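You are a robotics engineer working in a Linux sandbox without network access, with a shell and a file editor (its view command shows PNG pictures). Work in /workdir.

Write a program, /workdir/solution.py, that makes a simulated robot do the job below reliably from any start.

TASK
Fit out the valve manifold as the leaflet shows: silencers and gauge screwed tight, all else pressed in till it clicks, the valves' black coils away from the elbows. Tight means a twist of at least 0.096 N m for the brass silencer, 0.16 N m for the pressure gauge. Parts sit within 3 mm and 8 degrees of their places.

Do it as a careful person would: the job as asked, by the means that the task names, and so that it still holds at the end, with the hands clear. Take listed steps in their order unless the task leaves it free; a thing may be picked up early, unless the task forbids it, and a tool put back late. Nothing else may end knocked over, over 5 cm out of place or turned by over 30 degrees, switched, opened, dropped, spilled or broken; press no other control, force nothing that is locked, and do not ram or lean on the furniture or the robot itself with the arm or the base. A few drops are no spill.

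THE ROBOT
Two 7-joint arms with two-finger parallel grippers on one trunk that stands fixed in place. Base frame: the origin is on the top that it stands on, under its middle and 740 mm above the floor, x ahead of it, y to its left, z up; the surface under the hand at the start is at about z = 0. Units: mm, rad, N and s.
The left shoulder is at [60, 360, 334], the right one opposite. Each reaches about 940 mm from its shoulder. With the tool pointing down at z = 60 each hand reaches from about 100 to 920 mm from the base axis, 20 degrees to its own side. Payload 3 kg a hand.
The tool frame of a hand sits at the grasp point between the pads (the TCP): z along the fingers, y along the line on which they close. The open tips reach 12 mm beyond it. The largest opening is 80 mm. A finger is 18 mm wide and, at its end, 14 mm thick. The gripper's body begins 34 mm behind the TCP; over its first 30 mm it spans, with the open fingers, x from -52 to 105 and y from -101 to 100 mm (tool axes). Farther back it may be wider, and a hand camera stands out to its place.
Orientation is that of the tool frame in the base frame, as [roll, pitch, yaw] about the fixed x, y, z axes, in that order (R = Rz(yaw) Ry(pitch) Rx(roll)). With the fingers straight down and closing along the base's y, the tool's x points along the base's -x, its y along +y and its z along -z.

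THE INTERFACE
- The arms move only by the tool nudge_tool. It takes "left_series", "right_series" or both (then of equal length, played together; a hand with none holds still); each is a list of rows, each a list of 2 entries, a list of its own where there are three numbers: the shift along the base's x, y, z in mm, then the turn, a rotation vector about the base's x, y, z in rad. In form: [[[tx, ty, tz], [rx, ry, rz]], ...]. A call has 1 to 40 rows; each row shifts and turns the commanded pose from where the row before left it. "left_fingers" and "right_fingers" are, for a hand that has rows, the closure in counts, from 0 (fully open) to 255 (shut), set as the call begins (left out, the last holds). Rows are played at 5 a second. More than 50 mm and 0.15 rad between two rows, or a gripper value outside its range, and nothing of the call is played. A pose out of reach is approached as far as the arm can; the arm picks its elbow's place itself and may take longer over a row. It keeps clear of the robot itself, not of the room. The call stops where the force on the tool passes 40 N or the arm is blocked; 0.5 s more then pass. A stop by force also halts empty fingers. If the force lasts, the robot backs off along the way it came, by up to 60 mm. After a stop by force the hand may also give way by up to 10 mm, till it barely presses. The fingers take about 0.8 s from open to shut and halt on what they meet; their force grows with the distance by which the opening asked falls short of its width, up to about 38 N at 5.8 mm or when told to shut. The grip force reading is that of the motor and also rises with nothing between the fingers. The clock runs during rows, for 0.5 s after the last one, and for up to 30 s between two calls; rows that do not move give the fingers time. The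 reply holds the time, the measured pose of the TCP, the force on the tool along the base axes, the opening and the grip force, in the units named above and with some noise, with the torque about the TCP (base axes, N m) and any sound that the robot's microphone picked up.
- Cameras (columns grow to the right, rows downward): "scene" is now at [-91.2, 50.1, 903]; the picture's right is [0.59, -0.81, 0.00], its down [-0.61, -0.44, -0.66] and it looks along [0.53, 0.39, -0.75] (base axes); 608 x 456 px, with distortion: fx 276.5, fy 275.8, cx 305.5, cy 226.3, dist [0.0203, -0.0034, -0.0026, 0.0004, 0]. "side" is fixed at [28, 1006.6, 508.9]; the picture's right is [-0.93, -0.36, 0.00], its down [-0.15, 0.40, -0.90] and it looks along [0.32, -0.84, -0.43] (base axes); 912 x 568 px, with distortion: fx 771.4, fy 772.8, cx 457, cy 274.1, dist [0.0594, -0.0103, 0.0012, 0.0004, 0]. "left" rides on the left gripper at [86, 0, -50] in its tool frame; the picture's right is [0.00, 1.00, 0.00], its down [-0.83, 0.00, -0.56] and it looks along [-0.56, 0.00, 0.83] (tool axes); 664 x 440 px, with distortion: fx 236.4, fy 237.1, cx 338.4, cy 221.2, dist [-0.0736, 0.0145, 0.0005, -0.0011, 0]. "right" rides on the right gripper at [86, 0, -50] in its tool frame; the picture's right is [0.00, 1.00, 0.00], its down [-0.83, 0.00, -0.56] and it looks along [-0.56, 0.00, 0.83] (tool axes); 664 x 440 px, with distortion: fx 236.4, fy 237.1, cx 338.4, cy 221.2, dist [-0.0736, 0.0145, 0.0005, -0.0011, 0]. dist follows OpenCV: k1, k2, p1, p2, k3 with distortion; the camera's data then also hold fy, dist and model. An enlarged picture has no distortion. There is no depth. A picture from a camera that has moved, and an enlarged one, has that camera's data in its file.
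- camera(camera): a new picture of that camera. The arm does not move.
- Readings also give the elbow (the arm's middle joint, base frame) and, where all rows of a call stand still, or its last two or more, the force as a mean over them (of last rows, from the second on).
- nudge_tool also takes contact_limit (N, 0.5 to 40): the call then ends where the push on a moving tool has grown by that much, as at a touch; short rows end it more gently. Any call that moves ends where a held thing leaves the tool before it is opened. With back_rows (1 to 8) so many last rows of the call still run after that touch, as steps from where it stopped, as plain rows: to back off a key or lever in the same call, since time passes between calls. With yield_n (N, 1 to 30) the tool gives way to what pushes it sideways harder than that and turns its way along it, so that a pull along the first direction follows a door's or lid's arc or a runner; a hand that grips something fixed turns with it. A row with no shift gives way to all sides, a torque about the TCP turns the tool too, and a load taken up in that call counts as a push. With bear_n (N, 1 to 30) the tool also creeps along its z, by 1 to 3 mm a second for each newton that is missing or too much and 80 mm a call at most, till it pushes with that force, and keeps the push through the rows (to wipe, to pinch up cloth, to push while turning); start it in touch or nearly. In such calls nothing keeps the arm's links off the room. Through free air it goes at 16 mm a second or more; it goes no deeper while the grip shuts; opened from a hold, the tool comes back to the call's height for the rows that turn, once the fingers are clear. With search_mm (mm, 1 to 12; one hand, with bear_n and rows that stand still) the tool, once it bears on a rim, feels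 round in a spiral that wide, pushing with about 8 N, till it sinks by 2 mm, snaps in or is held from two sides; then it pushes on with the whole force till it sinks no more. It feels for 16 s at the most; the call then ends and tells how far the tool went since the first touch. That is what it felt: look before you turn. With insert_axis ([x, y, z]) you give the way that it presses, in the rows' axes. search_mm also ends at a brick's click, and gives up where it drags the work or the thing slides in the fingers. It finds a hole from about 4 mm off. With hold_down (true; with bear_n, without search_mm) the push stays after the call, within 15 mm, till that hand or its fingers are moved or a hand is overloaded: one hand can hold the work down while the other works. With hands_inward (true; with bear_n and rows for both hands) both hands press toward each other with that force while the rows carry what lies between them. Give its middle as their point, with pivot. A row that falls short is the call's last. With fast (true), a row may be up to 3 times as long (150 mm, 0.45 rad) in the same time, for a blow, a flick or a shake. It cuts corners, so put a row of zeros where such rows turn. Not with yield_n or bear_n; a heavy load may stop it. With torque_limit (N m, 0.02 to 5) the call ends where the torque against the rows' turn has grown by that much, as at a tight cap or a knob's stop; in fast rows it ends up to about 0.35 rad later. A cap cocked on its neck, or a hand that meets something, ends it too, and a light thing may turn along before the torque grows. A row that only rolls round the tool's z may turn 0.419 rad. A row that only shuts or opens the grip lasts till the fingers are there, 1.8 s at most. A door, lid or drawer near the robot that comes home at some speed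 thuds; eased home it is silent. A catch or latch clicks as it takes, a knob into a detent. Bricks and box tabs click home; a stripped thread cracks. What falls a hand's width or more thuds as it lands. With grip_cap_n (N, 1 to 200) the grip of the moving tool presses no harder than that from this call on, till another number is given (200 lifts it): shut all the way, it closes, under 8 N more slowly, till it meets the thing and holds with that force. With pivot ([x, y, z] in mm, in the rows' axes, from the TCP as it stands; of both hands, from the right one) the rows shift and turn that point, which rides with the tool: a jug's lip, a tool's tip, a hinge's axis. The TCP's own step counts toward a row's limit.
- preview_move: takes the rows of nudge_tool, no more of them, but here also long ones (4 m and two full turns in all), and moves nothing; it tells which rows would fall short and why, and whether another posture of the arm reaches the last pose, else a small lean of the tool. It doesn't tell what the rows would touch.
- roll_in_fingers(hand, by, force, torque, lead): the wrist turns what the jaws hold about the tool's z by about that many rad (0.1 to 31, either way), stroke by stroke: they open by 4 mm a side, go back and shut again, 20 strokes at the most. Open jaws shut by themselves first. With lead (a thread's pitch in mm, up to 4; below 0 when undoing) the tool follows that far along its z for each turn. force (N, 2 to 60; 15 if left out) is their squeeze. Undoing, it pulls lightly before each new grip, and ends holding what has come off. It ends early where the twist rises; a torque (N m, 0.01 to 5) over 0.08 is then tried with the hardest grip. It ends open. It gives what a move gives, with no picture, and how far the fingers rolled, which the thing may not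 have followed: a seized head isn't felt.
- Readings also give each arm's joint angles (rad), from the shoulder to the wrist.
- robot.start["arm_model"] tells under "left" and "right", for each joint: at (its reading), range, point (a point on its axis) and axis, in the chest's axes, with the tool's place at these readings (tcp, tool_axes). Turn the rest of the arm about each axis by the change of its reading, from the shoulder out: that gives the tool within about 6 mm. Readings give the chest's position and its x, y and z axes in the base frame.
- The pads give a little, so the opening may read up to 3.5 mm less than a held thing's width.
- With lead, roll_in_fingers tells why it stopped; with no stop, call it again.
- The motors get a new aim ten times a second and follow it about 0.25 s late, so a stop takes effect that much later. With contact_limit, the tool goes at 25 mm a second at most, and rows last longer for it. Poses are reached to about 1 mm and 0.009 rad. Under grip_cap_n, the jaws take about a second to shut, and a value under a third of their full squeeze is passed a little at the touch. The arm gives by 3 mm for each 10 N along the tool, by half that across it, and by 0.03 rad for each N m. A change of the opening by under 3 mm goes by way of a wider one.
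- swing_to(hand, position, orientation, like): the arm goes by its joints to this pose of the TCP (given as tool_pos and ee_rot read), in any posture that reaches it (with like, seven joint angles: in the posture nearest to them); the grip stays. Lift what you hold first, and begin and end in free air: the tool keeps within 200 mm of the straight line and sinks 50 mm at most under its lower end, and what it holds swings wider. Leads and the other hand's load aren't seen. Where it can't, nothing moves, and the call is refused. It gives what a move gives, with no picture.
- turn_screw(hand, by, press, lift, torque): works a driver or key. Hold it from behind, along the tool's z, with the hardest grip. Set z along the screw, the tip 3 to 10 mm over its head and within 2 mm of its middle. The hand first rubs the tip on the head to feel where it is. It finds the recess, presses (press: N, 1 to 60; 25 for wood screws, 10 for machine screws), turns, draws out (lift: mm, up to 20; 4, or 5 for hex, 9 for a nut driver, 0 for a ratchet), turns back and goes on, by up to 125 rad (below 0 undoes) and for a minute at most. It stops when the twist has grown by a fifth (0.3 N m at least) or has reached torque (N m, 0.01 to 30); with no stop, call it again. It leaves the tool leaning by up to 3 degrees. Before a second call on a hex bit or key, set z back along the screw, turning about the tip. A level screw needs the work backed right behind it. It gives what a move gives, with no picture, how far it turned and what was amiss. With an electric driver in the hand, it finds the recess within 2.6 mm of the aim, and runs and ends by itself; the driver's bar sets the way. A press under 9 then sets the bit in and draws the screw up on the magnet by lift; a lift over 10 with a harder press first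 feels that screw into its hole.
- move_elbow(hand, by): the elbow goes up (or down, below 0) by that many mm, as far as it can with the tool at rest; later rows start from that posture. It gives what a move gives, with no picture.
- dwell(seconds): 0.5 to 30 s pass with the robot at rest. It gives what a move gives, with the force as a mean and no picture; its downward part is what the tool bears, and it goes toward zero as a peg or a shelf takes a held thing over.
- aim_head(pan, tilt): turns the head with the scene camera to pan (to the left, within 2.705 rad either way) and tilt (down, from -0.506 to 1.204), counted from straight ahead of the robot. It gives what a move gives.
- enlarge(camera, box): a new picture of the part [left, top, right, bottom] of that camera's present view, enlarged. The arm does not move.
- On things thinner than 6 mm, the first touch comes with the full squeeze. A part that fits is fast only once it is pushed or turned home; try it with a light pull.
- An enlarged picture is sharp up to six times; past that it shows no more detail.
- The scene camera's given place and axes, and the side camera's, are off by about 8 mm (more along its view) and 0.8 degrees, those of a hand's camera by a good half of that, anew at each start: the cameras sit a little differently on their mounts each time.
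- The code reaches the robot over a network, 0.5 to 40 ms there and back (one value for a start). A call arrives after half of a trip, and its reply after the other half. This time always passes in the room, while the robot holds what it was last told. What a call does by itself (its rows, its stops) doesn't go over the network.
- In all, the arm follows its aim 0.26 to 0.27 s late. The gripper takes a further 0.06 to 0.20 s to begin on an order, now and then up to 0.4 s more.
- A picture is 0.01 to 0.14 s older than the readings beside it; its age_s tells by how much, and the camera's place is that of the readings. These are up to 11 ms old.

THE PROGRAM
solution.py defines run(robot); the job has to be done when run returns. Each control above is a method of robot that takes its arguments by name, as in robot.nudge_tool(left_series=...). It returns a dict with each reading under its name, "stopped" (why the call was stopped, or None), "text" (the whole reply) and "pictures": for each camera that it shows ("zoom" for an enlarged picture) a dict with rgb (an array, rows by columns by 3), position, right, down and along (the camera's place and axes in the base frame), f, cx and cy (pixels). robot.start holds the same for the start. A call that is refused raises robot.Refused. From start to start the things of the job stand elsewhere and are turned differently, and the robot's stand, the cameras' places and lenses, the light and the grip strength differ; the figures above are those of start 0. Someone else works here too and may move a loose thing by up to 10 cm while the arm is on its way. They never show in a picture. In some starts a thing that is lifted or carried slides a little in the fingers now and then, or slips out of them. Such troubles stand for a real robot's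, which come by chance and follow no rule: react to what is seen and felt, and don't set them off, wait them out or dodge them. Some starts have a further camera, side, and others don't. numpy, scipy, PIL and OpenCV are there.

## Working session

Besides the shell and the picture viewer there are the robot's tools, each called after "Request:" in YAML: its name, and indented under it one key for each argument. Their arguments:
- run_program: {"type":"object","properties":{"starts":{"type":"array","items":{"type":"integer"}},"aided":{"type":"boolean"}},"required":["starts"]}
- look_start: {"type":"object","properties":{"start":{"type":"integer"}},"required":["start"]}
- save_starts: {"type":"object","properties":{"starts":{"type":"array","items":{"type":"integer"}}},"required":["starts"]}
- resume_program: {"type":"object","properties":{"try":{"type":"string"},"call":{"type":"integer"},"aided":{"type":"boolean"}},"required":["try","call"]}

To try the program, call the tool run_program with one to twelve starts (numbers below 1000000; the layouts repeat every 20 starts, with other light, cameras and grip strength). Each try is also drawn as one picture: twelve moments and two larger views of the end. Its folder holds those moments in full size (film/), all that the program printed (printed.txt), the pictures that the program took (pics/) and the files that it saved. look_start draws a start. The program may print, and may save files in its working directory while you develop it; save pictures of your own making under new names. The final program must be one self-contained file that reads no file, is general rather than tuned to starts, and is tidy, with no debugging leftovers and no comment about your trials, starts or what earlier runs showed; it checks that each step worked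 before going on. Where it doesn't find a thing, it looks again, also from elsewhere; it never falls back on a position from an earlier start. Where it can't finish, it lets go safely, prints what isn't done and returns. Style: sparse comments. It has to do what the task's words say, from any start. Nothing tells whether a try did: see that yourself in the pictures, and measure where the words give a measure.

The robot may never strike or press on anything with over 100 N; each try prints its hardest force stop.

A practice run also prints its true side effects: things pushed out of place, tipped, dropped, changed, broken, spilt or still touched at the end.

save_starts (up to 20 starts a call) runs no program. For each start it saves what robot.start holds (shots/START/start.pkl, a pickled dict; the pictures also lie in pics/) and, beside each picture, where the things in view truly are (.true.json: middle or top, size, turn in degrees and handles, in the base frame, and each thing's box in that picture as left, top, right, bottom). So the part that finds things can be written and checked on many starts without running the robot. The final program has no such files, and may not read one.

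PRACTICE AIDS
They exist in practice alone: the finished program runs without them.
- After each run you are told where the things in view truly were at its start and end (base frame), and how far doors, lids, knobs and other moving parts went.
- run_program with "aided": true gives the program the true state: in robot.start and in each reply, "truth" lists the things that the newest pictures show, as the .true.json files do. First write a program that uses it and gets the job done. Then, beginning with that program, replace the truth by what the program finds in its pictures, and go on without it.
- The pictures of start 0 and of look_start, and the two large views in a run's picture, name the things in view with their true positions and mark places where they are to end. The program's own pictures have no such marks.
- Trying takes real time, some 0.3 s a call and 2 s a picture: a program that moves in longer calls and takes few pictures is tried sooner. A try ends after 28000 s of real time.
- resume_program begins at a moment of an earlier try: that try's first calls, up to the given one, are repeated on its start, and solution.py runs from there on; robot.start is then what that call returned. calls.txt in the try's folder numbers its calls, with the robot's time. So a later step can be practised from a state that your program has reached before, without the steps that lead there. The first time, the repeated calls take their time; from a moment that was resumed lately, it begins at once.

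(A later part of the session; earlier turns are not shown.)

```bash
cd /workdir && wc -l src/*.py devlib.py && ls runs | tail -20
```

```text
   142 src/a_geo.py
   133 src/b_arm.py
   349 src/c_rig.py
   133 src/d0_things.py
    67 src/da_kinds.py
    64 src/db_world.py
    90 src/e_cal.py
   311 src/f_find.py
   202 src/g_world.py
   404 src/h_plan.py
   456 src/i_job.py
    43 devlib.py
  2394 total
028_start41
028_start43
028_start44
028_start45
028_start46
028_start47
029_start48
029_start49
029_start53
029_start54
029_start55
029_start56
029_start57
030_start42
030_start50
030_start52
030_start58
030_start59
030_start61
030_start76
```

```bash
cd /workdir && cat src/h_plan.py
```

```text
# ---------------------------------------------------------------- ways to take a part, pass it on and put it in

# A grip is the tool's pose in the part's frame, with the width between the pads.
Grip = collections.namedtuple("Grip", "pose width")
# A path leads from free air to the work.
Visit = collections.namedtuple("Visit", "cost hand grip opening path", defaults=(None,) * 4)
NO_WAY = Visit(np.inf)


def first(option):
    return option[0]


def cheapest(options):
    return min(options, key=first)


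def coaxial(grip):
    return tilt_of(grip.pose) < 4 and np.hypot(*grip.pose[:2, 3]) < 1.8


def tilt_of(poses):
    return np.degrees(np.arccos(np.clip(-poses[..., 2, 2], -1, 1)))


def yaw_of(poses):
    """The way along which the fingers close."""
    return np.degrees(np.arctan2(poses[..., 1, 1], poses[..., 0, 1]))


def drawn_back(T, by):
    return T @ pose(np.multiply.outer(by, -Z))


def off_the_bench(tools, width):
    """How far the hands at these poses must draw back for their tips to clear the bench."""
    lowest = tools[..., 2, 3] - np.abs(tools[..., 2, :3]) @ [9, width / 2 + 19, 12]
    return np.maximum(1.6 - lowest, 0) / np.abs(tools[..., 2, 2])


def grips(kind, T, steepest):
    """The grips that take a part at T from above, each with a cost."""
    up = T[2, :3]
    level = np.degrees(np.arctan2(*(up if abs(up[2]) < 0.99 else T[0, :3])[1::-1]))
    found = []
    for axis, low, high, extra in kind.holds:
        middle, size = np.add(low, high) / 2, np.subtract(high, low)
        if axis is None:
            yaws = [level + a for a in range(0, 360, 15)] + [0, 180] * (kind.repeat == 360)
            frames, width = [turn(Z, yaw) for yaw in yaws], size[0]
            contacts = middle + np.outer(np.arange(0.5, size[2]) - size[2] / 2, Z)
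        else:
            frames = [np.array([np.roll(axis, 1), way, np.cross(np.roll(axis, 1), way)]).T for way in (axis, -axis)]
            width = size @ axis
            contacts = middle + np.array(list(itertools.product(*(
                np.arange(1, s, 2) - s / 2 if across else [0] for s, across in zip(size, axis == 0)))))
        for R in (frame @ turn(Y, angle) for frame in frames for angle in range(0, 360, 15)):
            if -up @ R[:, 2] < np.cos(np.radians(steepest)) or abs(up @ R[:, 1]) > 0.55:
                continue
            x, _, z = ((contacts - middle) @ R).T
            steps = np.arange(-5, 6) * (2.5 if axis is None else 6)
            tcp = np.array(list(itertools.product(steps[np.abs(steps) < np.abs(x).max() + 6], [0], z.min() - 12
                                                  + np.array([4.3, 5.5, 7, 9, 11, 14, 17, 20, 24]))))
            tcp[:, 2] -= off_the_bench(T @ pose(middle + tcp @ R.T, R), width)
            tcp = np.unique(tcp.round(2), axis=0)
            dx, dz = x - tcp[:, :1], z - tcp[:, 2:]
            pads = (np.abs(dx) < 9) & (dz > -6) & (dz < 12)
            count = np.maximum(pads.sum(1), 1)
            span = count if axis is None else 2 * np.sqrt(count)
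            off = np.abs((dx * pads).sum(1)) / count, np.abs(((dz - 3) * pads).sum(1)) / count
            points = (kind.surface - middle) @ R
            wide = points[np.abs(points[:, 1]) > width / 2 + 0.3] - tcp[:, None]
            free = ~((np.abs(wide[..., 0]) < 10.5) & (wide[..., 2] < 13.5)).any(1) & (points[:, 2].min() - tcp[:, 2] > -30)
            places = middle + tcp @ R.T
            askew = kind.repeat == 360 and np.abs(R[:, 1]).max() < 0.999
            costs = (extra + 0.4 * askew + 2.5 * np.maximum(1 - span / 15, 0) + 0.12 * off[0] + 0.08 * off[1]
                     + 0.04 * np.abs((places - kind.middle) @ R[:, 0]) * (axis is not None))
            for k in np.flatnonzero(free & (span > (5.5 if axis is None else 9)) & (off[0] < 5.8) & (off[1] < 5.5)):
                found.append((costs[k], Grip(pose(places[k], R), width)))
    return found


def rough_grips(kind, T):
    """Grips from any side, for tight places; the part may turn as the fingers close on it."""
    found = []
    for yaw, pitch in itertools.product(range(0, 360, 5), range(-50, 51, 5)):
        R = T[:3, :3].T @ pointing_down(yaw) @ turn(Y, pitch)
        points = (kind.surface - kind.middle) @ R
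        for along in kind.radius / 4.5 * np.arange(-2, 3):
            strip = points[np.abs(points[:, 0] - along) < 10.5] - along * X
            tcp = np.array([[along, 0, strip[:, 2].min(initial=0) + depth] for depth in (-3, 3)])
            for z in set((tcp[:, 2] - off_the_bench(T @ pose(kind.middle + tcp @ R.T, R), 0)).round(2)):
                between = strip[strip[:, 2] < z + 13.5]
                if len(between) < 30 or points[:, 2].min() < z - 30:
                    continue
                low, high = between[:, 1].min(), between[:, 1].max()
                touched = np.array([between[np.abs(between[:, 1] - y) < 1].mean(0)[::2] for y in (low, high)])
                if 7 < high - low < 66 and touched[:, 1].max() < z + 9.5:
                    cost = (np.linalg.norm(touched[0] - touched[1]) + np.abs(touched[:, 0]).max() + abs(along) / 3) / 4
                    place = kind.middle + R @ [along, (low + high) / 2, z]
                    found.append((cost, Grip(pose(place, R), 2 * np.ceil((high - low) / 2))))
    return found


def top_side(kind, grip):
    """The direction in a part that is best put on top, given how it is held."""
    back = -grip.pose[:3, 2]
    if abs(back[2]) > 0.66:
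        return Z * np.sign(back[2])
    if kind.repeat < 360:
        return unit(back * [1, 1, 0])
    return Y * np.sign(back[1]) if abs(back[1]) > 0.66 else back


@functools.lru_cache(maxsize=None)
def hand_points(opening):
    return (box_skin(fingers(opening), 3).astype(np.float32),
            np.vstack([box_skin(PALM[[0, 1, 3, 4]], 8), box_skin(PALM[[2, 5, 6, 7]], 16)]).astype(np.float32))


def hands_gap(A, width, B, opening, spacing):
    """The least distance between a hand at A and one that comes straight up to any of the poses B."""
    stations = drawn_back((inverse(A) @ B)[..., None, :, :], np.array([0, 12, 35])).astype(np.float32)
    points = hand_skin(round(opening), spacing) if spacing else box_skin(fingers(opening)[::3], 9)
    return box_distance(apply(stations, points), np.vstack([PALM, fingers(width)]) if spacing else fingers(width)).min(-1)


def pass_gap(held, taken, spacing):
    """The least distance between the hands while one takes over and the other draws back."""
    return np.min([hands_gap(a.pose, a.width, b.pose, b.width + wider, spacing)
                   for a, b, wider in ((held, taken, 9), (held, taken, 0), (taken, held, 9))], 0)


class Planner:
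    """Plans for one part among all the rest; some parts may be supposed to be gone, and some steps to be done."""

    def __init__(self, world, part, hole=None, gone=(), done=()):
        self.world, self.rig, self.part, self.kind, self.hole = world, world.rig, part, part.kind, hole
        self.heights = world.base.plus(world.things([part, *gone]) + [(kind, world.seat(k)) for kind, k in done])
        # A plan keeps some room in reserve, since the part never sits in the fingers quite as planned.
        self.reserve = int(part.pose is not None)
        self.margin = 0.5 + 2.5 * self.reserve
        self.maps = {by: self.heights.widened(by if by > 2 else 1 + self.reserve) for by in (2, 3, 5, 9)}
        self.efforts, self.prospects = {}, {}

    def tightness(self, poses, opening):
        """A cost for how near a hand at each of the poses is to things; infinite where it would touch."""
        tips, palm = hand_points(round(opening * 2) / 2)
        poses, costs = poses.astype(np.float32), np.zeros(len(poses))
        for points, grades in ((tips[::7], [(2, 1.3, np.inf)]), (palm, [(5, 2, np.inf), (9, 5, 1.5)]),
                               (tips, [(2, 1.3, np.inf), (3, 1.3, 1.5), (5, 1.3, 1)])):
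            for rows in batches(np.flatnonzero(np.isfinite(costs)), 100):
                placed = apply(poses[rows], points)
                for by, above, cost in grades:
                    costs[rows] += np.where(self.maps[by].headroom(placed) < above, cost, 0)
        return costs

    def openings(self, poses, widths, margins):
        """For each pose the least cost, and the opening that has it."""
        costs = np.full((len(margins), len(poses)), np.inf)
        for (k, (margin, cost)), width in itertools.product(enumerate(margins), set(widths)):
            which = (widths == width) & (costs.min(0) > cost)
            costs[k, which] = cost + self.tightness(poses[which], width + margin)
        return costs.min(0), widths + np.array(margins)[costs.argmin(0), 0]

    def visit(self, cost, hand, grip, opening, T, loaded):
        """How a hand gets to T, coming down in the plane of its pads."""
        load = apply(inverse(grip.pose), self.kind.skin[:None if loaded else 0])
        outward = (T[:3, 3] - self.rig.arms[hand].shoulder) * [1, 1, 0]
        cost += 4 * sum(failed.hand == hand and np.less(gap(failed.path[2], T), (12, 20)).all()
                        for failed in self.world.mishaps)
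        # Close to its own base an arm can hold the tool upright only low down, so it comes in from farther out.
        for rise, out in [(35, 0)] + [(self.kind.stem + 8, 35)] * int(np.linalg.norm(outward) < 230):
            above = shifted(T, rise * unit(Z - T[2, 1] * T[:3, 1] * (not loaded)))
            top = shifted(above, out * unit(outward))
            path = [shifted(top, max(self.rig.too_low(top, opening, load), 12) * Z), above, T]
            key = hand, loaded, out, (T[:3, :3] * 12).round().astype(int).tobytes(), (T[:3, 3] // 25).tobytes()
            if key not in self.efforts:
                self.efforts[key] = self.rig.reach(hand, path, margin=self.margin)[0]
            slope = np.linspace(*path[:2], 8)
            if np.isfinite(self.efforts[key]) and (not out or self.maps[3].headroom(
                    apply(slope, np.vstack([load, *hand_points(round(opening))]))).min() > 2):
                return Visit(cost + 0.6 * self.efforts[key] + out / 25, hand, grip, opening, path)
        return NO_WAY

    def better(self, best, visit):
        """The cheaper visit; as its effort may be that of a similar one, a new one's reach is made sure of."""
        sound = visit.cost < best.cost and self.rig.reach(visit.hand, visit.path, margin=self.margin)[1] is not None
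        return visit if sound else best

    # ---- taking

    def picks(self, rough):
        """Grips with room for the fingers, each with its cost and opening, the cheapest first."""
        options = rough_grips(self.kind, self.part.pose) if rough else grips(self.kind, self.part.pose, 47)
        costs, found = zip(*options or [(np.inf, Grip(np.eye(4), 0))])
        poses = self.part.pose @ np.array([grip.pose for grip in found])
        tight, openings = self.openings(poses, np.array([grip.width for grip in found]), ((13, 0), (8, 0.5), (5, 1.8)))
        costs = costs + tight + 0.03 * tilt_of(poses) + 4 * np.abs(poses[:, 2, 1])
        chosen, counts = [], collections.Counter()
        for k in np.argsort(costs)[:np.isfinite(costs).sum()]:
            T, standing = poses[k], self.part.pose[2, 2] > 0.9
            sideways = found[k].width, round(found[k].pose[:3, 3] @ found[k].pose[:3, 0])
            key = (T[:3, :3].round(1) + 0).tobytes(), rough or (T[2, 3] // 3.5 if standing else sideways)
            if abs(T[2, 1]) > 0.05:
                stations = shifted(T, np.outer([8, 18, 35], unit(Z - T[2, 1] * T[:3, 1])))
                if np.isinf(self.tightness(stations, openings[k])).any():
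                    continue
            counts[key] += 1
            if counts[key] <= (1 if standing and not rough else 2):
                chosen.append((costs[k], found[k], openings[k]))
        return chosen

    def plan(self, onward, rough=False):
        """The best way to take the part, so as to go onward with it to its hole or else to put it down."""
        best, least = NO_WAY, 4 if onward else self.detour + 2 * rough
        for cost, grip, opening in self.picks(rough)[:600]:
            if cost + least + 0.5 > best.cost:
                break
            for hand in HANDS:
                visit = self.visit(cost, hand, grip, opening, self.part.pose @ grip.pose, False)
                if visit.cost + 0.5 * least < best.cost:
                    rest = self.onward(hand, grip) if onward else least
                    least = min(least, rest)
                    best = self.better(best, visit._replace(cost=visit.cost + rest))
        return best

    # ---- putting in

    def screwing(self):
        """The grip for screwing the part in, at every yaw."""
        body = self.kind.corners[0]
        return [Grip(pose((body[:, 2].max() - 7) * Z, pointing_down(yaw)), 2 * body[:, 0].max())
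                for yaw in range(0, 360, 15)]

    def room_at_hole(self):
        """Whether the part has room in its hole, and the fingers all round one that is screwed in."""
        seat, turns = self.world.seat(self.hole), self.screwing()
        if self.heights.under(apply(seat, self.kind.surface)).max() > PLATE_HEIGHT + 2:
            return False
        tips = apply(seat @ np.array([grip.pose for grip in turns]), hand_points(1.42 * turns[0].width + 4)[0])
        return not self.kind.torque or self.maps[2].headroom(tips).min() > 1.3

    def seats(self, found):
        """For each of the grips, the tool poses that are as good at the hole, their costs and openings to let go."""
        poses = np.array([grip.pose for grip in found])[:, None]
        if self.kind.repeat < 360:
            poses = pose(R=[[turn(Z, a - yaw) for a in range(0, 360, 30)] for yaw in yaw_of(poses[:, 0])]) @ poses
        widths = np.repeat([grip.width for grip in found], poses.shape[1])
        seat = shifted(self.world.seat(self.hole), (0.8 - 2 * self.reserve) * Z)
        costs, openings = self.openings(seat @ poses.reshape(-1, 4, 4), widths, ((9, 0), (4.5, 0.5)))
        more = [[0.04 * tilt_of(grip.pose) + 4 * (self.kind.torque > 0 and not coaxial(grip))] for grip in found]
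        return poses, costs.reshape(len(found), -1) + more, openings.reshape(len(found), -1)

    def seating(self, hand, grip):
        """How a hand puts the part into its hole."""
        best = NO_WAY
        for held, cost, opening in sorted(zip(*(a[0] for a in self.seats([grip]))), key=lambda seat: seat[1]):
            if cost + 0.3 < best.cost and tilt_of(held) < 33:
                T = self.world.seat(self.hole) @ held
                best = self.better(best, self.visit(cost, hand, Grip(held, grip.width), opening, T, True))
        return best

    def takings(self):
        """The grips with which there is room to put the part in: their costs with and without the seat's."""
        costs, found = zip(*[(cost, grip) for cost, grip in grips(self.kind, self.world.seat(self.hole), 32)
                             if self.kind.repeat == 360 or grip.pose[1, 1] > 0.999])
        ranks, chosen, counts = costs + self.seats(found)[1].min(1), [], collections.Counter()
        for k in np.argsort(ranks)[:np.isfinite(ranks).sum()]:
            key = (found[k].pose[:3, :3].round(1) + 0).tobytes()
            counts[key] += 1
            if counts[key] <= 20:
                chosen.append((ranks[k], costs[k], found[k]))
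        return chosen

    def passing(self, hand, held):
        """The grip with which the other hand takes the part over, and the cost of that and of putting it in."""
        options = self.takings
        if self.kind.repeat < 360:
            options = [(rank, cost, Grip(pose(R=turn(Z, yaw_of(held.pose) + a)) @ grip.pose, grip.width))
                       for rank, cost, grip in options[:25] for a in range(0, 360, 30)]
        options = [option for option in options if option[2].pose[:3, 2] @ held.pose[:3, 2] < 0.4]
        gaps, least = np.zeros(len(options)), 1.6 + 1.3 * self.reserve
        for width in {grip.width for _, _, grip in options}:
            which = [k for k, option in enumerate(options) if option[2].width == width]
            gaps[which] = pass_gap(held, Grip(np.array([options[k][2].pose for k in which]), width), 0)
        ranked = sorted(((rank + 0.4 * max(5 - free, 0), cost + 0.4 * max(5 - free, 0), grip)
                         for (rank, cost, grip), free in zip(options, gaps) if free > least), key=first)
        best = NO_WAY
        for rank, cost, grip in itertools.islice((o for o in ranked if self.reaches(OTHER[hand], o[2])), 30):
            if rank + 4 < best.cost and pass_gap(held, grip, 20) > least and pass_gap(held, grip, 4) > least:
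                best = cheapest([best, Visit(3 + cost + self.seating(OTHER[hand], grip).cost, OTHER[hand], grip)])
        return best

    def reaches(self, hand, grip):
        """Whether a hand may get to the hole with a grip; a round part can still be turned to suit it."""
        T = self.world.seat(self.hole) @ grip.pose
        return self.kind.repeat < 360 or self.visit(0, hand, grip, grip.width + 9, T, True).hand is not None

    def meeting(self, giver, held, taken):
        """Where the hands meet: the giver's visit and the taker's."""
        taker = OTHER[giver]
        left, right = (grip.pose for grip in ((held, taken) if giver == "left" else (taken, held)))
        across = unit(right[:3, 2] - left[:3, 2])
        up = -left[:3, 2] - right[:3, 2] + 0.05 * left[:3, 0]
        ahead = unit(np.cross(across, up))
        square = np.array([ahead, across, np.cross(ahead, across)])
        options = []
        for x, y, z, yaw, pitch in itertools.product((330, 400), (-60, 60), (150, 220), (0, 35, -35), range(0, 360, 30)):
            R = turn(Z, yaw) @ turn(Y, pitch) @ square
            T = pose([x, y, z] - R @ self.kind.middle, R)
            tilts = tilt_of(T @ np.array([held.pose, taken.pose]))
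            if tilts.max() < 100:
                options.append((z / 80 + abs(yaw) / 70 + tilts.sum() / 90 + RNG.random() * 0.5, T))
        best, load = (NO_WAY, NO_WAY), apply(inverse(held.pose), self.kind.skin)
        for cost, T in sorted(options, key=first):
            give, take = drawn_back(T @ held.pose, np.array([0, 35, 70])), drawn_back(T @ taken.pose, np.array([70, 35, 0]))
            if cost + 1.5 > best[0].cost:
                break
            if self.rig.too_low(give[0], held.width, load) > -5 or self.rig.too_low(take[-1], taken.width + 9) > -5:
                continue
            effort, q = self.rig.reach(giver, give, margin=3)
            if cost + effort < best[0].cost:
                more = self.rig.reach(taker, take, q, 3, hands_meet=True)[0]
                if cost + effort + more < best[0].cost:
                    best = (Visit(cost + effort + more, giver, held, held.width + 9, give),
                            Visit(more, taker, taken, taken.width + 9, take))
        return best

    def fastening(self):
        """How a hand gets at the part in its hole: round it to screw it in, or shut on its top to press it."""
        if self.kind.torque:
            options = [(grip, grip.width + 10) for grip in self.screwing()]
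        else:
            options = [(Grip(pose(self.kind.button + 12 * Z, pointing_down(yaw) @ turn(Y, lean)), 0), 0)
                       for yaw in (0, 180) for lean in (0, 15, -15)]
        upright = pose(self.part.pose[:3, 3], self.world.plate[:3, :3])
        visits = [self.visit(self.tightness(upright @ grip.pose[None], opening)[0] + 2 * self.part.tries[hand]
                             + 0.3 * tilt_of(grip.pose), hand, grip, opening, upright @ grip.pose, False)
                  for grip, opening in options for hand in HANDS]
        return functools.reduce(self.better, sorted(visits, key=first), NO_WAY)

    # ---- putting down

    def putting(self, hand, grip, up):
        """How a hand puts the part down, with its direction up on top, on a bare spot that both hands reach."""
        stance = Rotation.align_vectors([Z], [up])[0].as_matrix()
        tips = apply(pose(R=stance) @ grip.pose, hand_points(round(grip.width + 10))[0])
        z = max(-(self.kind.hull @ up).min(), 1.6 - tips[:, 2].min())
        best, turns = NO_WAY, np.array([turn(Z, yaw) @ stance for yaw in range(0, 360, 30)])
        # A part that has to be put down again and again is turned differently each time.
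        variety = np.random.default_rng(self.part.moves).random(len(turns)) * min(2 * self.part.moves, 4)
        for cost, spot in self.spots:
            if cost + 0.5 > best.cost:
                break
            poses = pose(spot + z * Z - turns @ self.kind.middle * [1, 1, 0], turns) @ grip.pose
            for T, tight in zip(poses, self.tightness(poses, grip.width + 10) + variety):
                if cost + tight < best.cost:
                    best = self.better(best, self.visit(cost + tight, hand, grip, grip.width + 10, T, True))
        return best

    def spots(self):
        free = ndimage.distance_transform_edt((self.heights.grid < 1) & (self.world.bare.grid > 0))[::10, ::10]
        places = np.dstack([*np.indices(free.shape) * 10 + Heights.CORNER[:, None, None], np.zeros(free.shape)])
        costs = np.where(free > self.kind.radius + 3, np.maximum(65 - free, 0) / 10, np.inf)
        for arm in self.rig.arms.values():
            costs += np.maximum(np.abs(np.linalg.norm((places - arm.shoulder)[..., :2], axis=2) - 510) - 200, 0) / 30
        costs += np.maximum(110 - np.linalg.norm(places - self.world.site - 100 * Y * np.clip(
            (places[..., 1:2] - self.world.site[1]) / 100, -1, 1), axis=2), 0) / 15
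        costs += np.maximum(260 - places[..., 0], 0) / 50
        found = []
        while len(found) < 5 and np.isfinite(costs.min()):
            spot = places.reshape(-1, 3)[costs.argmin()]
            found.append((costs.min(), spot))
            costs[np.linalg.norm(places - spot, axis=2) < 45] = np.inf
        return found

    # ---- all together

    @property
    def detour(self):
        """The cost of putting the part down and taking it anew."""
        return 11 + 6 * self.part.moves

    def onward(self, hand, grip):
        """The cost of getting the part into its hole from a grip, by the best of the three ways."""
        T = pose(R=turn(Z, -yaw_of(grip.pose) * (self.kind.repeat < 360))) @ grip.pose
        key = hand, grip.width, (T.round(1) + 0).tobytes()
        if key not in self.prospects:
            cost = self.seating(hand, grip).cost
            self.prospects[key] = min(cost, self.passing(hand, grip).cost if cost > 6 else cost, self.detour)
        return self.prospects[key]

    def fetching(self):
        """The best way to take the part, for its hole or, without one, to put it aside; and whether it is rough."""
        if self.hole is not None and not (self.room_at_hole() and self.takings):
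            return NO_WAY, False
        exact = self.plan(onward=self.hole is not None)
        rough = self.plan(onward=False, rough=True) if exact.cost > self.detour + 5 else NO_WAY
        return (rough, True) if rough.cost < exact.cost else (exact, False)
```

```bash
cd /workdir && cat src/i_job.py
```

```text
# ---------------------------------------------------------------- the job

def unspun(kind, T, like):
    """The pose T of a round part, turned about its axis to match another."""
    if kind.repeat == 360:
        return T
    return T @ pose(R=turn(Z, np.degrees(angle_about(T[:3, 2], T[:3, 0], like[:3, 0]))))


class Job:
    """One part at a time is held: by this hand, with this grip."""

    def __init__(self, robot):
        self.rig = Rig(robot)
        self.world = World(self.rig)
        self.part = self.hand = self.grip = self.lay_up = self.lost = self.visit = None
        self.looks, self.setbacks = [], 0

    def work(self):
        for attempt in range(3):
            with contextlib.suppress(Trouble):
                self.world.begin()
                break
        else:
            raise Hopeless("the manifold could not be measured")
        for _ in range(3):
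            for kind, hole in STEPS:
                self.fit(kind, hole)
            if self.review():
                return

    def fit(self, kind, hole):
        """One step of the leaflet, from whatever state it is in."""
        for _ in range(30):
            standing = self.world.occupant(hole)
            if standing and standing.fast:
                return
            try:
                self.visit = None
                if self.part:
                    self.carry_on(hole)
                elif self.lost is not None:
                    point, self.lost = self.lost, None
                    self.world.look_round(point)
                elif standing:
                    self.fasten(standing)
                else:
                    self.fetch(kind, hole)
            except (Trouble, ValueError) as trouble:
                print(f"{kind.name}: {trouble}")
                SAY("TROUBLE", trouble, "" if isinstance(trouble, Trouble) else __import__("traceback").format_exc())  # DEV
                save()  # DEV
                self.recover()
        raise Hopeless(f"the {kind.name} could not be fitted")

    def recover(self):
        """A part that is gone will be looked for; one that gives trouble twice will be put down."""
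        if self.visit:
            self.world.mishaps.append(self.visit)
        if not self.part:
            return
        self.rig.set_fingers(self.hand, 0)
        self.looks, self.setbacks = [], self.setbacks + 1
        if self.rig.opening(self.hand) < 3:
            self.lost = self.rig.tool(self.hand)[:3, 3] * [1, 1, 0]
            self.world.parts.remove(self.part)
            self.release(30)
        elif self.setbacks > 1 and self.lay_up is None:
            self.lay_up = top_side(self.part.kind, self.grip)

    def approach(self, visit, empty):
        """Brings a hand to the beginning of its path, with the other one out of the way."""
        self.visit = visit
        self.rig.park(OTHER[visit.hand])
        if empty:
            self.rig.set_fingers(visit.hand, visit.opening)
        self.rig.arrive(visit.hand, visit.path)

    # ---- holding

    def held_pose(self):
        return self.rig.tool(self.hand) @ inverse(self.grip.pose)

    def hold(self, part, hand, grip):
        self.part, self.hand, self.grip, self.looks, part.pose = part, hand, grip, [], None
        self.rig.loads = {hand: apply(inverse(grip.pose), part.kind.skin), OTHER[hand]: np.zeros((0, 3))}

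    def release(self, opening):
        self.rig.loads[self.hand] = np.zeros((0, 3))
        self.part, self.lay_up, self.setbacks = None, None, 0
        self.rig.set_fingers(self.hand, opening)

    def held_sight(self, hand):
        return self.world.sight(self.rig.picture(hand, self.part.kind.centre(self.held_pose()), 120), backdrop=False)

    def glance(self, sight):
        """How the held part looks to its own hand's camera: a pose in the tool's frame and its mark."""
        tool = self.rig.tool(self.hand)
        T, merit = mark(self.part.kind, self.held_pose(), [sight], reaches=(3, 2, 1.2, 0.7, 0.5),
                        stiffness=(0.7, 1.5, 0.7, 1, 1, 0.7), axes=tool[:3, :3])
        return inverse(tool) @ unspun(self.part.kind, T, self.held_pose()), merit

    def verify(self):
        """Whether the part still sits in the fingers as it was measured; if not, it is measured anew."""
        self.feel()
        TAG[0] = "glance"  # DEV
        if self.looks:
            T, merit = self.glance(self.held_sight(self.hand))
            SAY(" glance", merit, self.looks[-1][1], local(self.looks[-1][0], T, np.eye(3)))  # DEV
            if any(np.less(gap(T, U), (1.2, 3)).all() and merit > good - 0.3 for U, good in self.looks):
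                return True
            self.looks.append((T, merit))
        self.show()
        self.measure()
        return False

    def feel(self):
        if self.rig.opening(self.hand) < 3:
            raise Trouble("the part has slipped out of the fingers")

    def show(self):
        """Brings the other hand's camera to the held part, and if need be the part to the middle."""
        rig, hand = self.rig, self.hand
        ways = np.array([direction(azimuth, tilt) for azimuth in range(0, 360, 20) for tilt in (50, 68)])
        for in_place in (True, False):
            if not in_place:
                R = rig.tool(hand)[:3, :3]
                middle = np.array([pose([x, 0, 170], turn(Z, yaw) @ R) for x in (340, 400) for yaw in range(0, 360, 30)])
                rig.travel(hand, rig.choose(hand, middle)[1])
            local, centre = ways @ rig.tool(hand)[:3, :3], self.part.kind.centre(self.held_pose())
            costs = 4 * np.abs(np.abs(local[:, 1]) - 0.65) + 8 * np.maximum(-local[:, 2] - 0.45, 0)
            with contextlib.suppress(Trouble):
                return rig.face(OTHER[hand], centre, np.vstack([centre + ways[costs < 2] * far for far in (280, 350)]),
                                np.r_[costs[costs < 2], costs[costs < 2] + 1])
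        raise Trouble("the other hand cannot look at the part")

    def measure(self):
        """Finds from both hands' cameras how the part sits in the fingers."""
        self.feel()
        kind, expected, tool = self.part.kind, self.held_pose(), self.rig.tool(self.hand)
        TAG[0] = "held"  # DEV
        sights = [self.held_sight(hand) for hand in (self.hand, OTHER[self.hand])]
        T, merit = fit_held(kind, expected, sights, tool)
        SAY("held", describe(kind, T), merit, self.rig.opening(self.hand))  # DEV
        if merit < 0.7:
            raise Trouble("the part is not seen clearly in the fingers")
        T = unspun(kind, T, expected)
        unchanged = self.looks * bool(np.less(gap(expected, T), (0.7, 2)).all())
        self.hold(self.part, self.hand, Grip(inverse(T) @ tool, self.grip.width))
        self.looks = unchanged + [self.glance(sights[0])]

    def descend(self, visit):
        """Follows a visit's path down with empty fingers and shuts them."""
        rig, hand = self.rig, visit.hand
        rig.move(hand, visit.path[1], contact_limit=6)
        for _ in range(2):
            if gap(rig.tool(hand), visit.path[1])[0] < 38 and gap(rig.tool(hand), visit.path[2])[0] > 2:
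                rig.move(hand, visit.path[2], speed=4, rest=1, contact_limit=4)
        if gap(rig.tool(hand), visit.path[2])[0] > 3:
            rig.move(hand, visit.path[0])
            raise Trouble("the fingers met something")
        rig.set_fingers(hand, 0)

    # ---- taking

    def fetch(self, kind, hole):
        """Takes the handiest part of a kind, or else a part that is in its way."""
        world = self.world
        world.complete(kind)
        if self.forestall(hole):
            return
        visit, rough, part = min(((*Planner(world, part, hole).fetching(), part) for part in world.loose(kind)),
                                 key=lambda option: option[0].cost)
        if visit.hand:
            return self.pick(part, visit, rough)
        for part in world.loose(kind):
            places = np.array([kind.centre(part.pose), world.seat(hole)[:3, 3]])
            near = sorted((other for other in world.loose() if other is not part),
                          key=lambda other: distances(apply(other.pose, other.kind.skin), places).min())
            for count, other in enumerate(near[:4], 1):
                if Planner(world, part, hole, near[:count]).fetching()[0].hand:
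                    visit, rough = Planner(world, other).fetching()
                    if visit.hand:
                        return self.pick(other, visit, rough, aside=True)
        for part in world.loose(kind):
            world.inspect(part)
        raise Trouble("there is no room for the hand")

    def forestall(self, hole):
        """Takes away a part that would be hemmed in once this hole and the next are filled; whether there was one."""
        world = self.world
        for part in world.loose():
            earlier = list(itertools.takewhile(lambda step: step[0] is not part.kind, STEPS))
            near = np.linalg.norm(part.pose[:3, 3] - world.seat(hole)[:3, 3]) < 110
            if near and any(k == hole for _, k in earlier):
                gone = [other for kind, _ in earlier for other in world.loose(kind)]
                later = Planner(world, part, gone=gone, done=earlier)
                cost = later.fetching()[0].cost
                visit, rough = Planner(world, part).fetching() if cost > later.detour + 6 else (NO_WAY, False)
                SAY(" ahead", part.kind.name, cost, visit.cost)  # DEV
                if visit.cost + 2.5 < cost:
                    self.pick(part, visit, rough, aside=True)
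                    return True
        return False

    def pick(self, part, visit, rough, aside=False):
        rig, world, hand, kind = self.rig, self.world, visit.hand, part.kind
        SAY("pick", describe(kind, part.pose), hand, visit.cost, visit.grip.width, visit.opening, tilt_of(visit.path[2]), rough, aside)  # DEV
        self.approach(visit, True)
        TAG[0] = "hover"  # DEV
        seen = world.sight(rig.picture(hand, kind.centre(part.pose), 130), [part])
        T, merit = mark(kind, part.pose, [seen], stiffness=(1, 1, 3, 3, 3, 1))
        SAY(" hover", merit, local(part.pose, T, np.eye(3)))  # DEV
        if (merit < 0.7 or gap(T, part.pose)[0] > 2) and not part.doubted:
            return self.check(part)
        try:
            self.descend(visit)
        except Trouble:
            self.check(part)
            raise
        if rig.opening(hand) < 3:
            rig.set_fingers(hand, visit.opening)
            rig.move(hand, visit.path[0])
            self.check(part)
            raise Trouble("the fingers shut on nothing")
        up, width = part.pose[2, :3], rig.opening(hand) + 1
        self.hold(part, hand, Grip(inverse(part.pose) @ rig.tool(hand), width if rough else visit.grip.width))
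        world.update()
        if rough or aside:
            self.lay_up = up if rough else top_side(kind, self.grip)
        rig.withdraw(hand, visit.path)
        rig.nudge(hand, max(rig.too_low(rig.aims[hand], width, rig.loads[hand]), 0) * Z)

    def check(self, part):
        """Has another close look at a loose part, which may have been moved."""
        before = part.pose
        if self.world.inspect(part):
            part.doubted = gap(before, unspun(part.kind, part.pose, before))[0] < 2
        else:
            self.lost = part.kind.centre(before) * [1, 1, 0]

    # ---- the three ways on

    def carry_on(self, hole):
        if not self.looks and self.setbacks < 3:
            self.verify()
        planner = Planner(self.world, self.part, hole)
        if self.lay_up is None:
            seating = planner.seating(self.hand, self.grip)
            passing = planner.passing(self.hand, self.grip) if seating.cost > 6 else NO_WAY
            SAY("onward", seating.cost, passing.cost)  # DEV
            if seating.cost <= min(passing.cost, planner.detour):
                return self.insert(seating, hole)
            if passing.cost <= planner.detour:
                give, take = planner.meeting(self.hand, self.grip, passing.grip)
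                if give.hand:
                    return self.hand_over(give, take)
            self.lay_up = top_side(self.part.kind, self.grip)
        self.put_down(planner.putting(self.hand, self.grip, self.lay_up))

    def put_down(self, visit):
        rig, part, hand = self.rig, self.part, self.hand
        if not visit.hand:
            raise Trouble("no place to put the part down")
        SAY("put", visit.cost, visit.path[2][:3, 3])  # DEV
        self.approach(visit, False)
        if self.looks and not self.verify():
            return
        rig.move(hand, visit.path[1], contact_limit=6)
        if gap(rig.tool(hand), visit.path[1])[0] < 5:
            rig.move(hand, shifted(visit.path[2], -1.5 * Z), speed=3, rest=1, contact_limit=3)
        self.feel()
        rig.move(hand, rig.tool(hand))
        part.pose, part.moves, part.doubted = self.held_pose(), part.moves + 1, False
        self.release(max(visit.opening, rig.opening(hand) + 10))
        self.world.update()
        rig.move(hand, visit.path[1], speed=8)
        self.check(part)

    def hand_over(self, give, take):
        rig, giver, taker = self.rig, give.hand, take.hand
        SAY("pass", give.cost, take.grip.width, take.grip.pose[:3, 3], take.grip.pose[:3, 2])  # DEV
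        self.approach(give, False)
        rig.set_fingers(taker, take.opening)
        try:
            rig.arrive(taker, take.path, hands_meet=True)
            self.measure()
            if pass_gap(self.grip, take.grip, 4) < 1:
                raise Trouble("the part has slid in the fingers")
            self.descend(take._replace(path=drawn_back(self.held_pose() @ take.grip.pose, np.array([70, 35, 0]))))
            SAY(" taken", rig.opening(taker), rig.force(taker))  # DEV
            if abs(rig.opening(taker) + 1 - take.grip.width) > 4:
                rig.set_fingers(taker, take.opening)
                rig.move(taker, take.path[0])
                raise Trouble("the other hand did not get hold of the part")
            grip = Grip(inverse(self.held_pose()) @ rig.tool(taker), take.grip.width)
            rig.set_fingers(giver, give.opening)
            self.hold(self.part, taker, grip)
            rig.move(giver, drawn_back(rig.tool(giver), 70), speed=8)
            self.measure()
        finally:
            rig.park(OTHER[self.hand])

    def insert(self, visit, hole):
        rig, part, hand, kind = self.rig, self.part, self.hand, self.part.kind
        SAY("insert", hand, visit.cost, visit.opening, tilt_of(visit.path[2]), visit.grip.pose[:3, 3])  # DEV
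        self.approach(visit, False)
        if not self.verify():
            return
        rig.go(hand, visit.path[1])
        seat = unspun(kind, self.world.seat(hole), self.held_pose())
        T = seat @ self.grip.pose
        rig.go(hand, shifted(T, (kind.stem + 4) * Z), speed=8, rest=2)
        rig.clicked = False
        self.set_in(T)
        self.press(hand, [5] if kind.torque else [19, 25], T[2, 3])
        fast = coaxial(self.grip) and self.screw(hand, kind) if kind.torque else rig.clicked
        part.pose, part.hole = seat, hole
        self.release(max(visit.opening, rig.opening(hand)))
        self.confirm(part, visit, fast)

    def set_in(self, T):
        """Lowers the held part till its stem is in the hole; T is the tool's pose with the part seated."""
        rig, hand, kind = self.rig, self.hand, self.part.kind

        def sunk():
            return kind.stem - (rig.tool(hand)[2, 3] - T[2, 3])

        rig.move(hand, shifted(T, 4 * Z), speed=1.5, contact_limit=4)
        SAY(" lowered", sunk(), rig.force(hand))  # DEV
        for feeling in ({"yield_n": 1}, {"search_mm": 4}):
            if sunk() < min(kind.entry - 1, 4):
                rig.bear(hand, 8, **feeling)
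                SAY(" searched", sunk(), rig.force(hand), local(T, rig.tool(hand), np.eye(3)), feeling)  # DEV
        if rig.opening(hand) < 3 or sunk() < kind.entry / 2:
            rig.nudge(hand, 35 * Z, speed=8)
            raise Trouble("the part did not go into its hole")

    def press(self, hand, forces, seated):
        """Presses down, giving way sideways, till it clicks; gives how far the tool is above its seated height."""
        rig = self.rig
        for force in forces:
            if not rig.clicked:
                rig.bear(hand, force, yield_n=2)
                SAY(" pressed", rig.force(hand), rig.tool(hand)[2, 3] - seated, rig.clicked)  # DEV
        high = rig.tool(hand)[2, 3] - seated
        rig.move(hand, rig.tool(hand), rest=1)
        return high

    def screw(self, hand, kind):
        """Rolls a part home; whether it came up tight."""
        start = self.rig.tool(hand)
        for _ in range(8):
            stopped = self.rig.roll(hand, by=31, force=15, torque=1.3 * kind.torque, lead=kind.lead)
            if np.linalg.norm(difference(start, self.rig.tool(hand))[:2]) > 4:
                break
            if stopped:
                return "rose to the torque" in stopped
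        return False

    # ---- in the hole

    def confirm(self, part, visit, fast):
        """Lifts the hand and looks how the part stands in its hole."""
        self.rig.withdraw(visit.hand, visit.path)
        TAG[0] = "judge"  # DEV
        self.judge(part, fast, [self.rig.picture(visit.hand, part.kind.centre(part.pose), 130)])

    def judge(self, part, fast, views):
        """A part counts as fast only if it is also seen to sit right; if it isn't seen, it counts as loose."""
        world, kind, seat = self.world, part.kind, self.world.seat(part.hole)
        starts = [seat @ pose(up * Z, turn(Z, yaw)) for up in (0, 3, 6) for yaw in (0, 10, -10, 25, -25)]

        def faults(T):
            return np.greater([T[2, 3] - seat[2, 3], gap(seat, unspun(kind, T, seat))[1]], [2, 6.5])

        for close in (False, True):
            if close:
                views = [world.close_view(part, [])]
                views.append(world.close_view(part, views))
            sights = [world.sight(view, [part]) for view in views]
            T, merit = max((mark(kind, T, sights, stiffness=(1.5, 1.5, 0.3, 5, 5, 0.1)) for T in starts),
                           key=lambda fitted: fitted[1] - 0.12 * fast * faults(fitted[0]).any())
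            SAY(" judged", describe(kind, T), merit, T[2, 3] - seat[2, 3], faults(T), fast)  # DEV
            right = merit > 0.6 and not faults(T).any()
            if right:
                break
        part.pose, part.fast = seat if fast and right else T, fast and right
        if merit < 0.6 or faults(T)[1]:
            part.hole = None
            self.check(part)
        world.update()

    def fasten(self, part):
        """Screws tight, or presses in with the fingertips, a part that stands in its hole."""
        rig, kind = self.rig, part.kind
        visit = Planner(self.world, part, part.hole).fastening()
        if not visit.hand:
            raise Trouble("there is no room to fasten it")
        hand = visit.hand
        SAY("fasten", describe(kind, part.pose), hand, visit.cost)  # DEV
        part.tries[hand] += 1
        self.approach(visit, True)
        if kind.torque:
            self.descend(visit)
            fast = self.screw(hand, kind)
            rig.set_fingers(hand, visit.opening)
        else:
            rig.clicked = False
            rig.move(hand, shifted(visit.path[2], 2 * Z), speed=8, contact_limit=4)
            high = self.press(hand, (22, 30), (self.world.seat(part.hole) @ visit.grip.pose)[2, 3])
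            fast = rig.clicked or part.tries.total() > 1 and high < 1.3
        self.confirm(part, visit, fast)

    def review(self):
        """Looks the whole manifold over once more; whether all is in place."""
        rig, world, views = self.rig, self.world, []
        hand = world.hands_for(world.site)[0]
        rig.park(OTHER[hand])
        TAG[0] = "review"  # DEV
        for y, azimuth in itertools.product((60, -40), (150, 300)):
            point = world.plate[:3, 3] + [0, y, 15]
            eyes = np.array([point + direction(azimuth + off, 30) * 230 for off in (0, 30, -30, 60, -60)])
            with contextlib.suppress(Trouble):
                views.append(rig.look(hand, point, eyes, 230, np.arange(5) / 2))
        for part in [part for part in world.parts if part.fast]:
            with contextlib.suppress(Trouble):
                self.judge(part, True, views)
        return not self.undone()

    def undone(self):
        return [kind.name for kind, hole in STEPS if not getattr(self.world.occupant(hole), "fast", False)]

    def finish(self):
        with contextlib.suppress(Trouble):
            if self.part:
                up = top_side(self.part.kind, self.grip)
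                self.put_down(Planner(self.world, self.part).putting(self.hand, self.grip, up))
        for hand in HANDS:
            with contextlib.suppress(Trouble):
                self.rig.park(hand)


def run(robot):
    job = Job(robot)
    JOB.append(job)  # DEV
    try:
        job.work()
    except Hopeless as reason:
        print(f"Giving up: {reason}.")
    finally:  # DEV
        save()  # DEV
    job.finish()
    print("Not fitted: " + ", ".join(job.undone()) if job.undone() else "The manifold is fitted out.")
```

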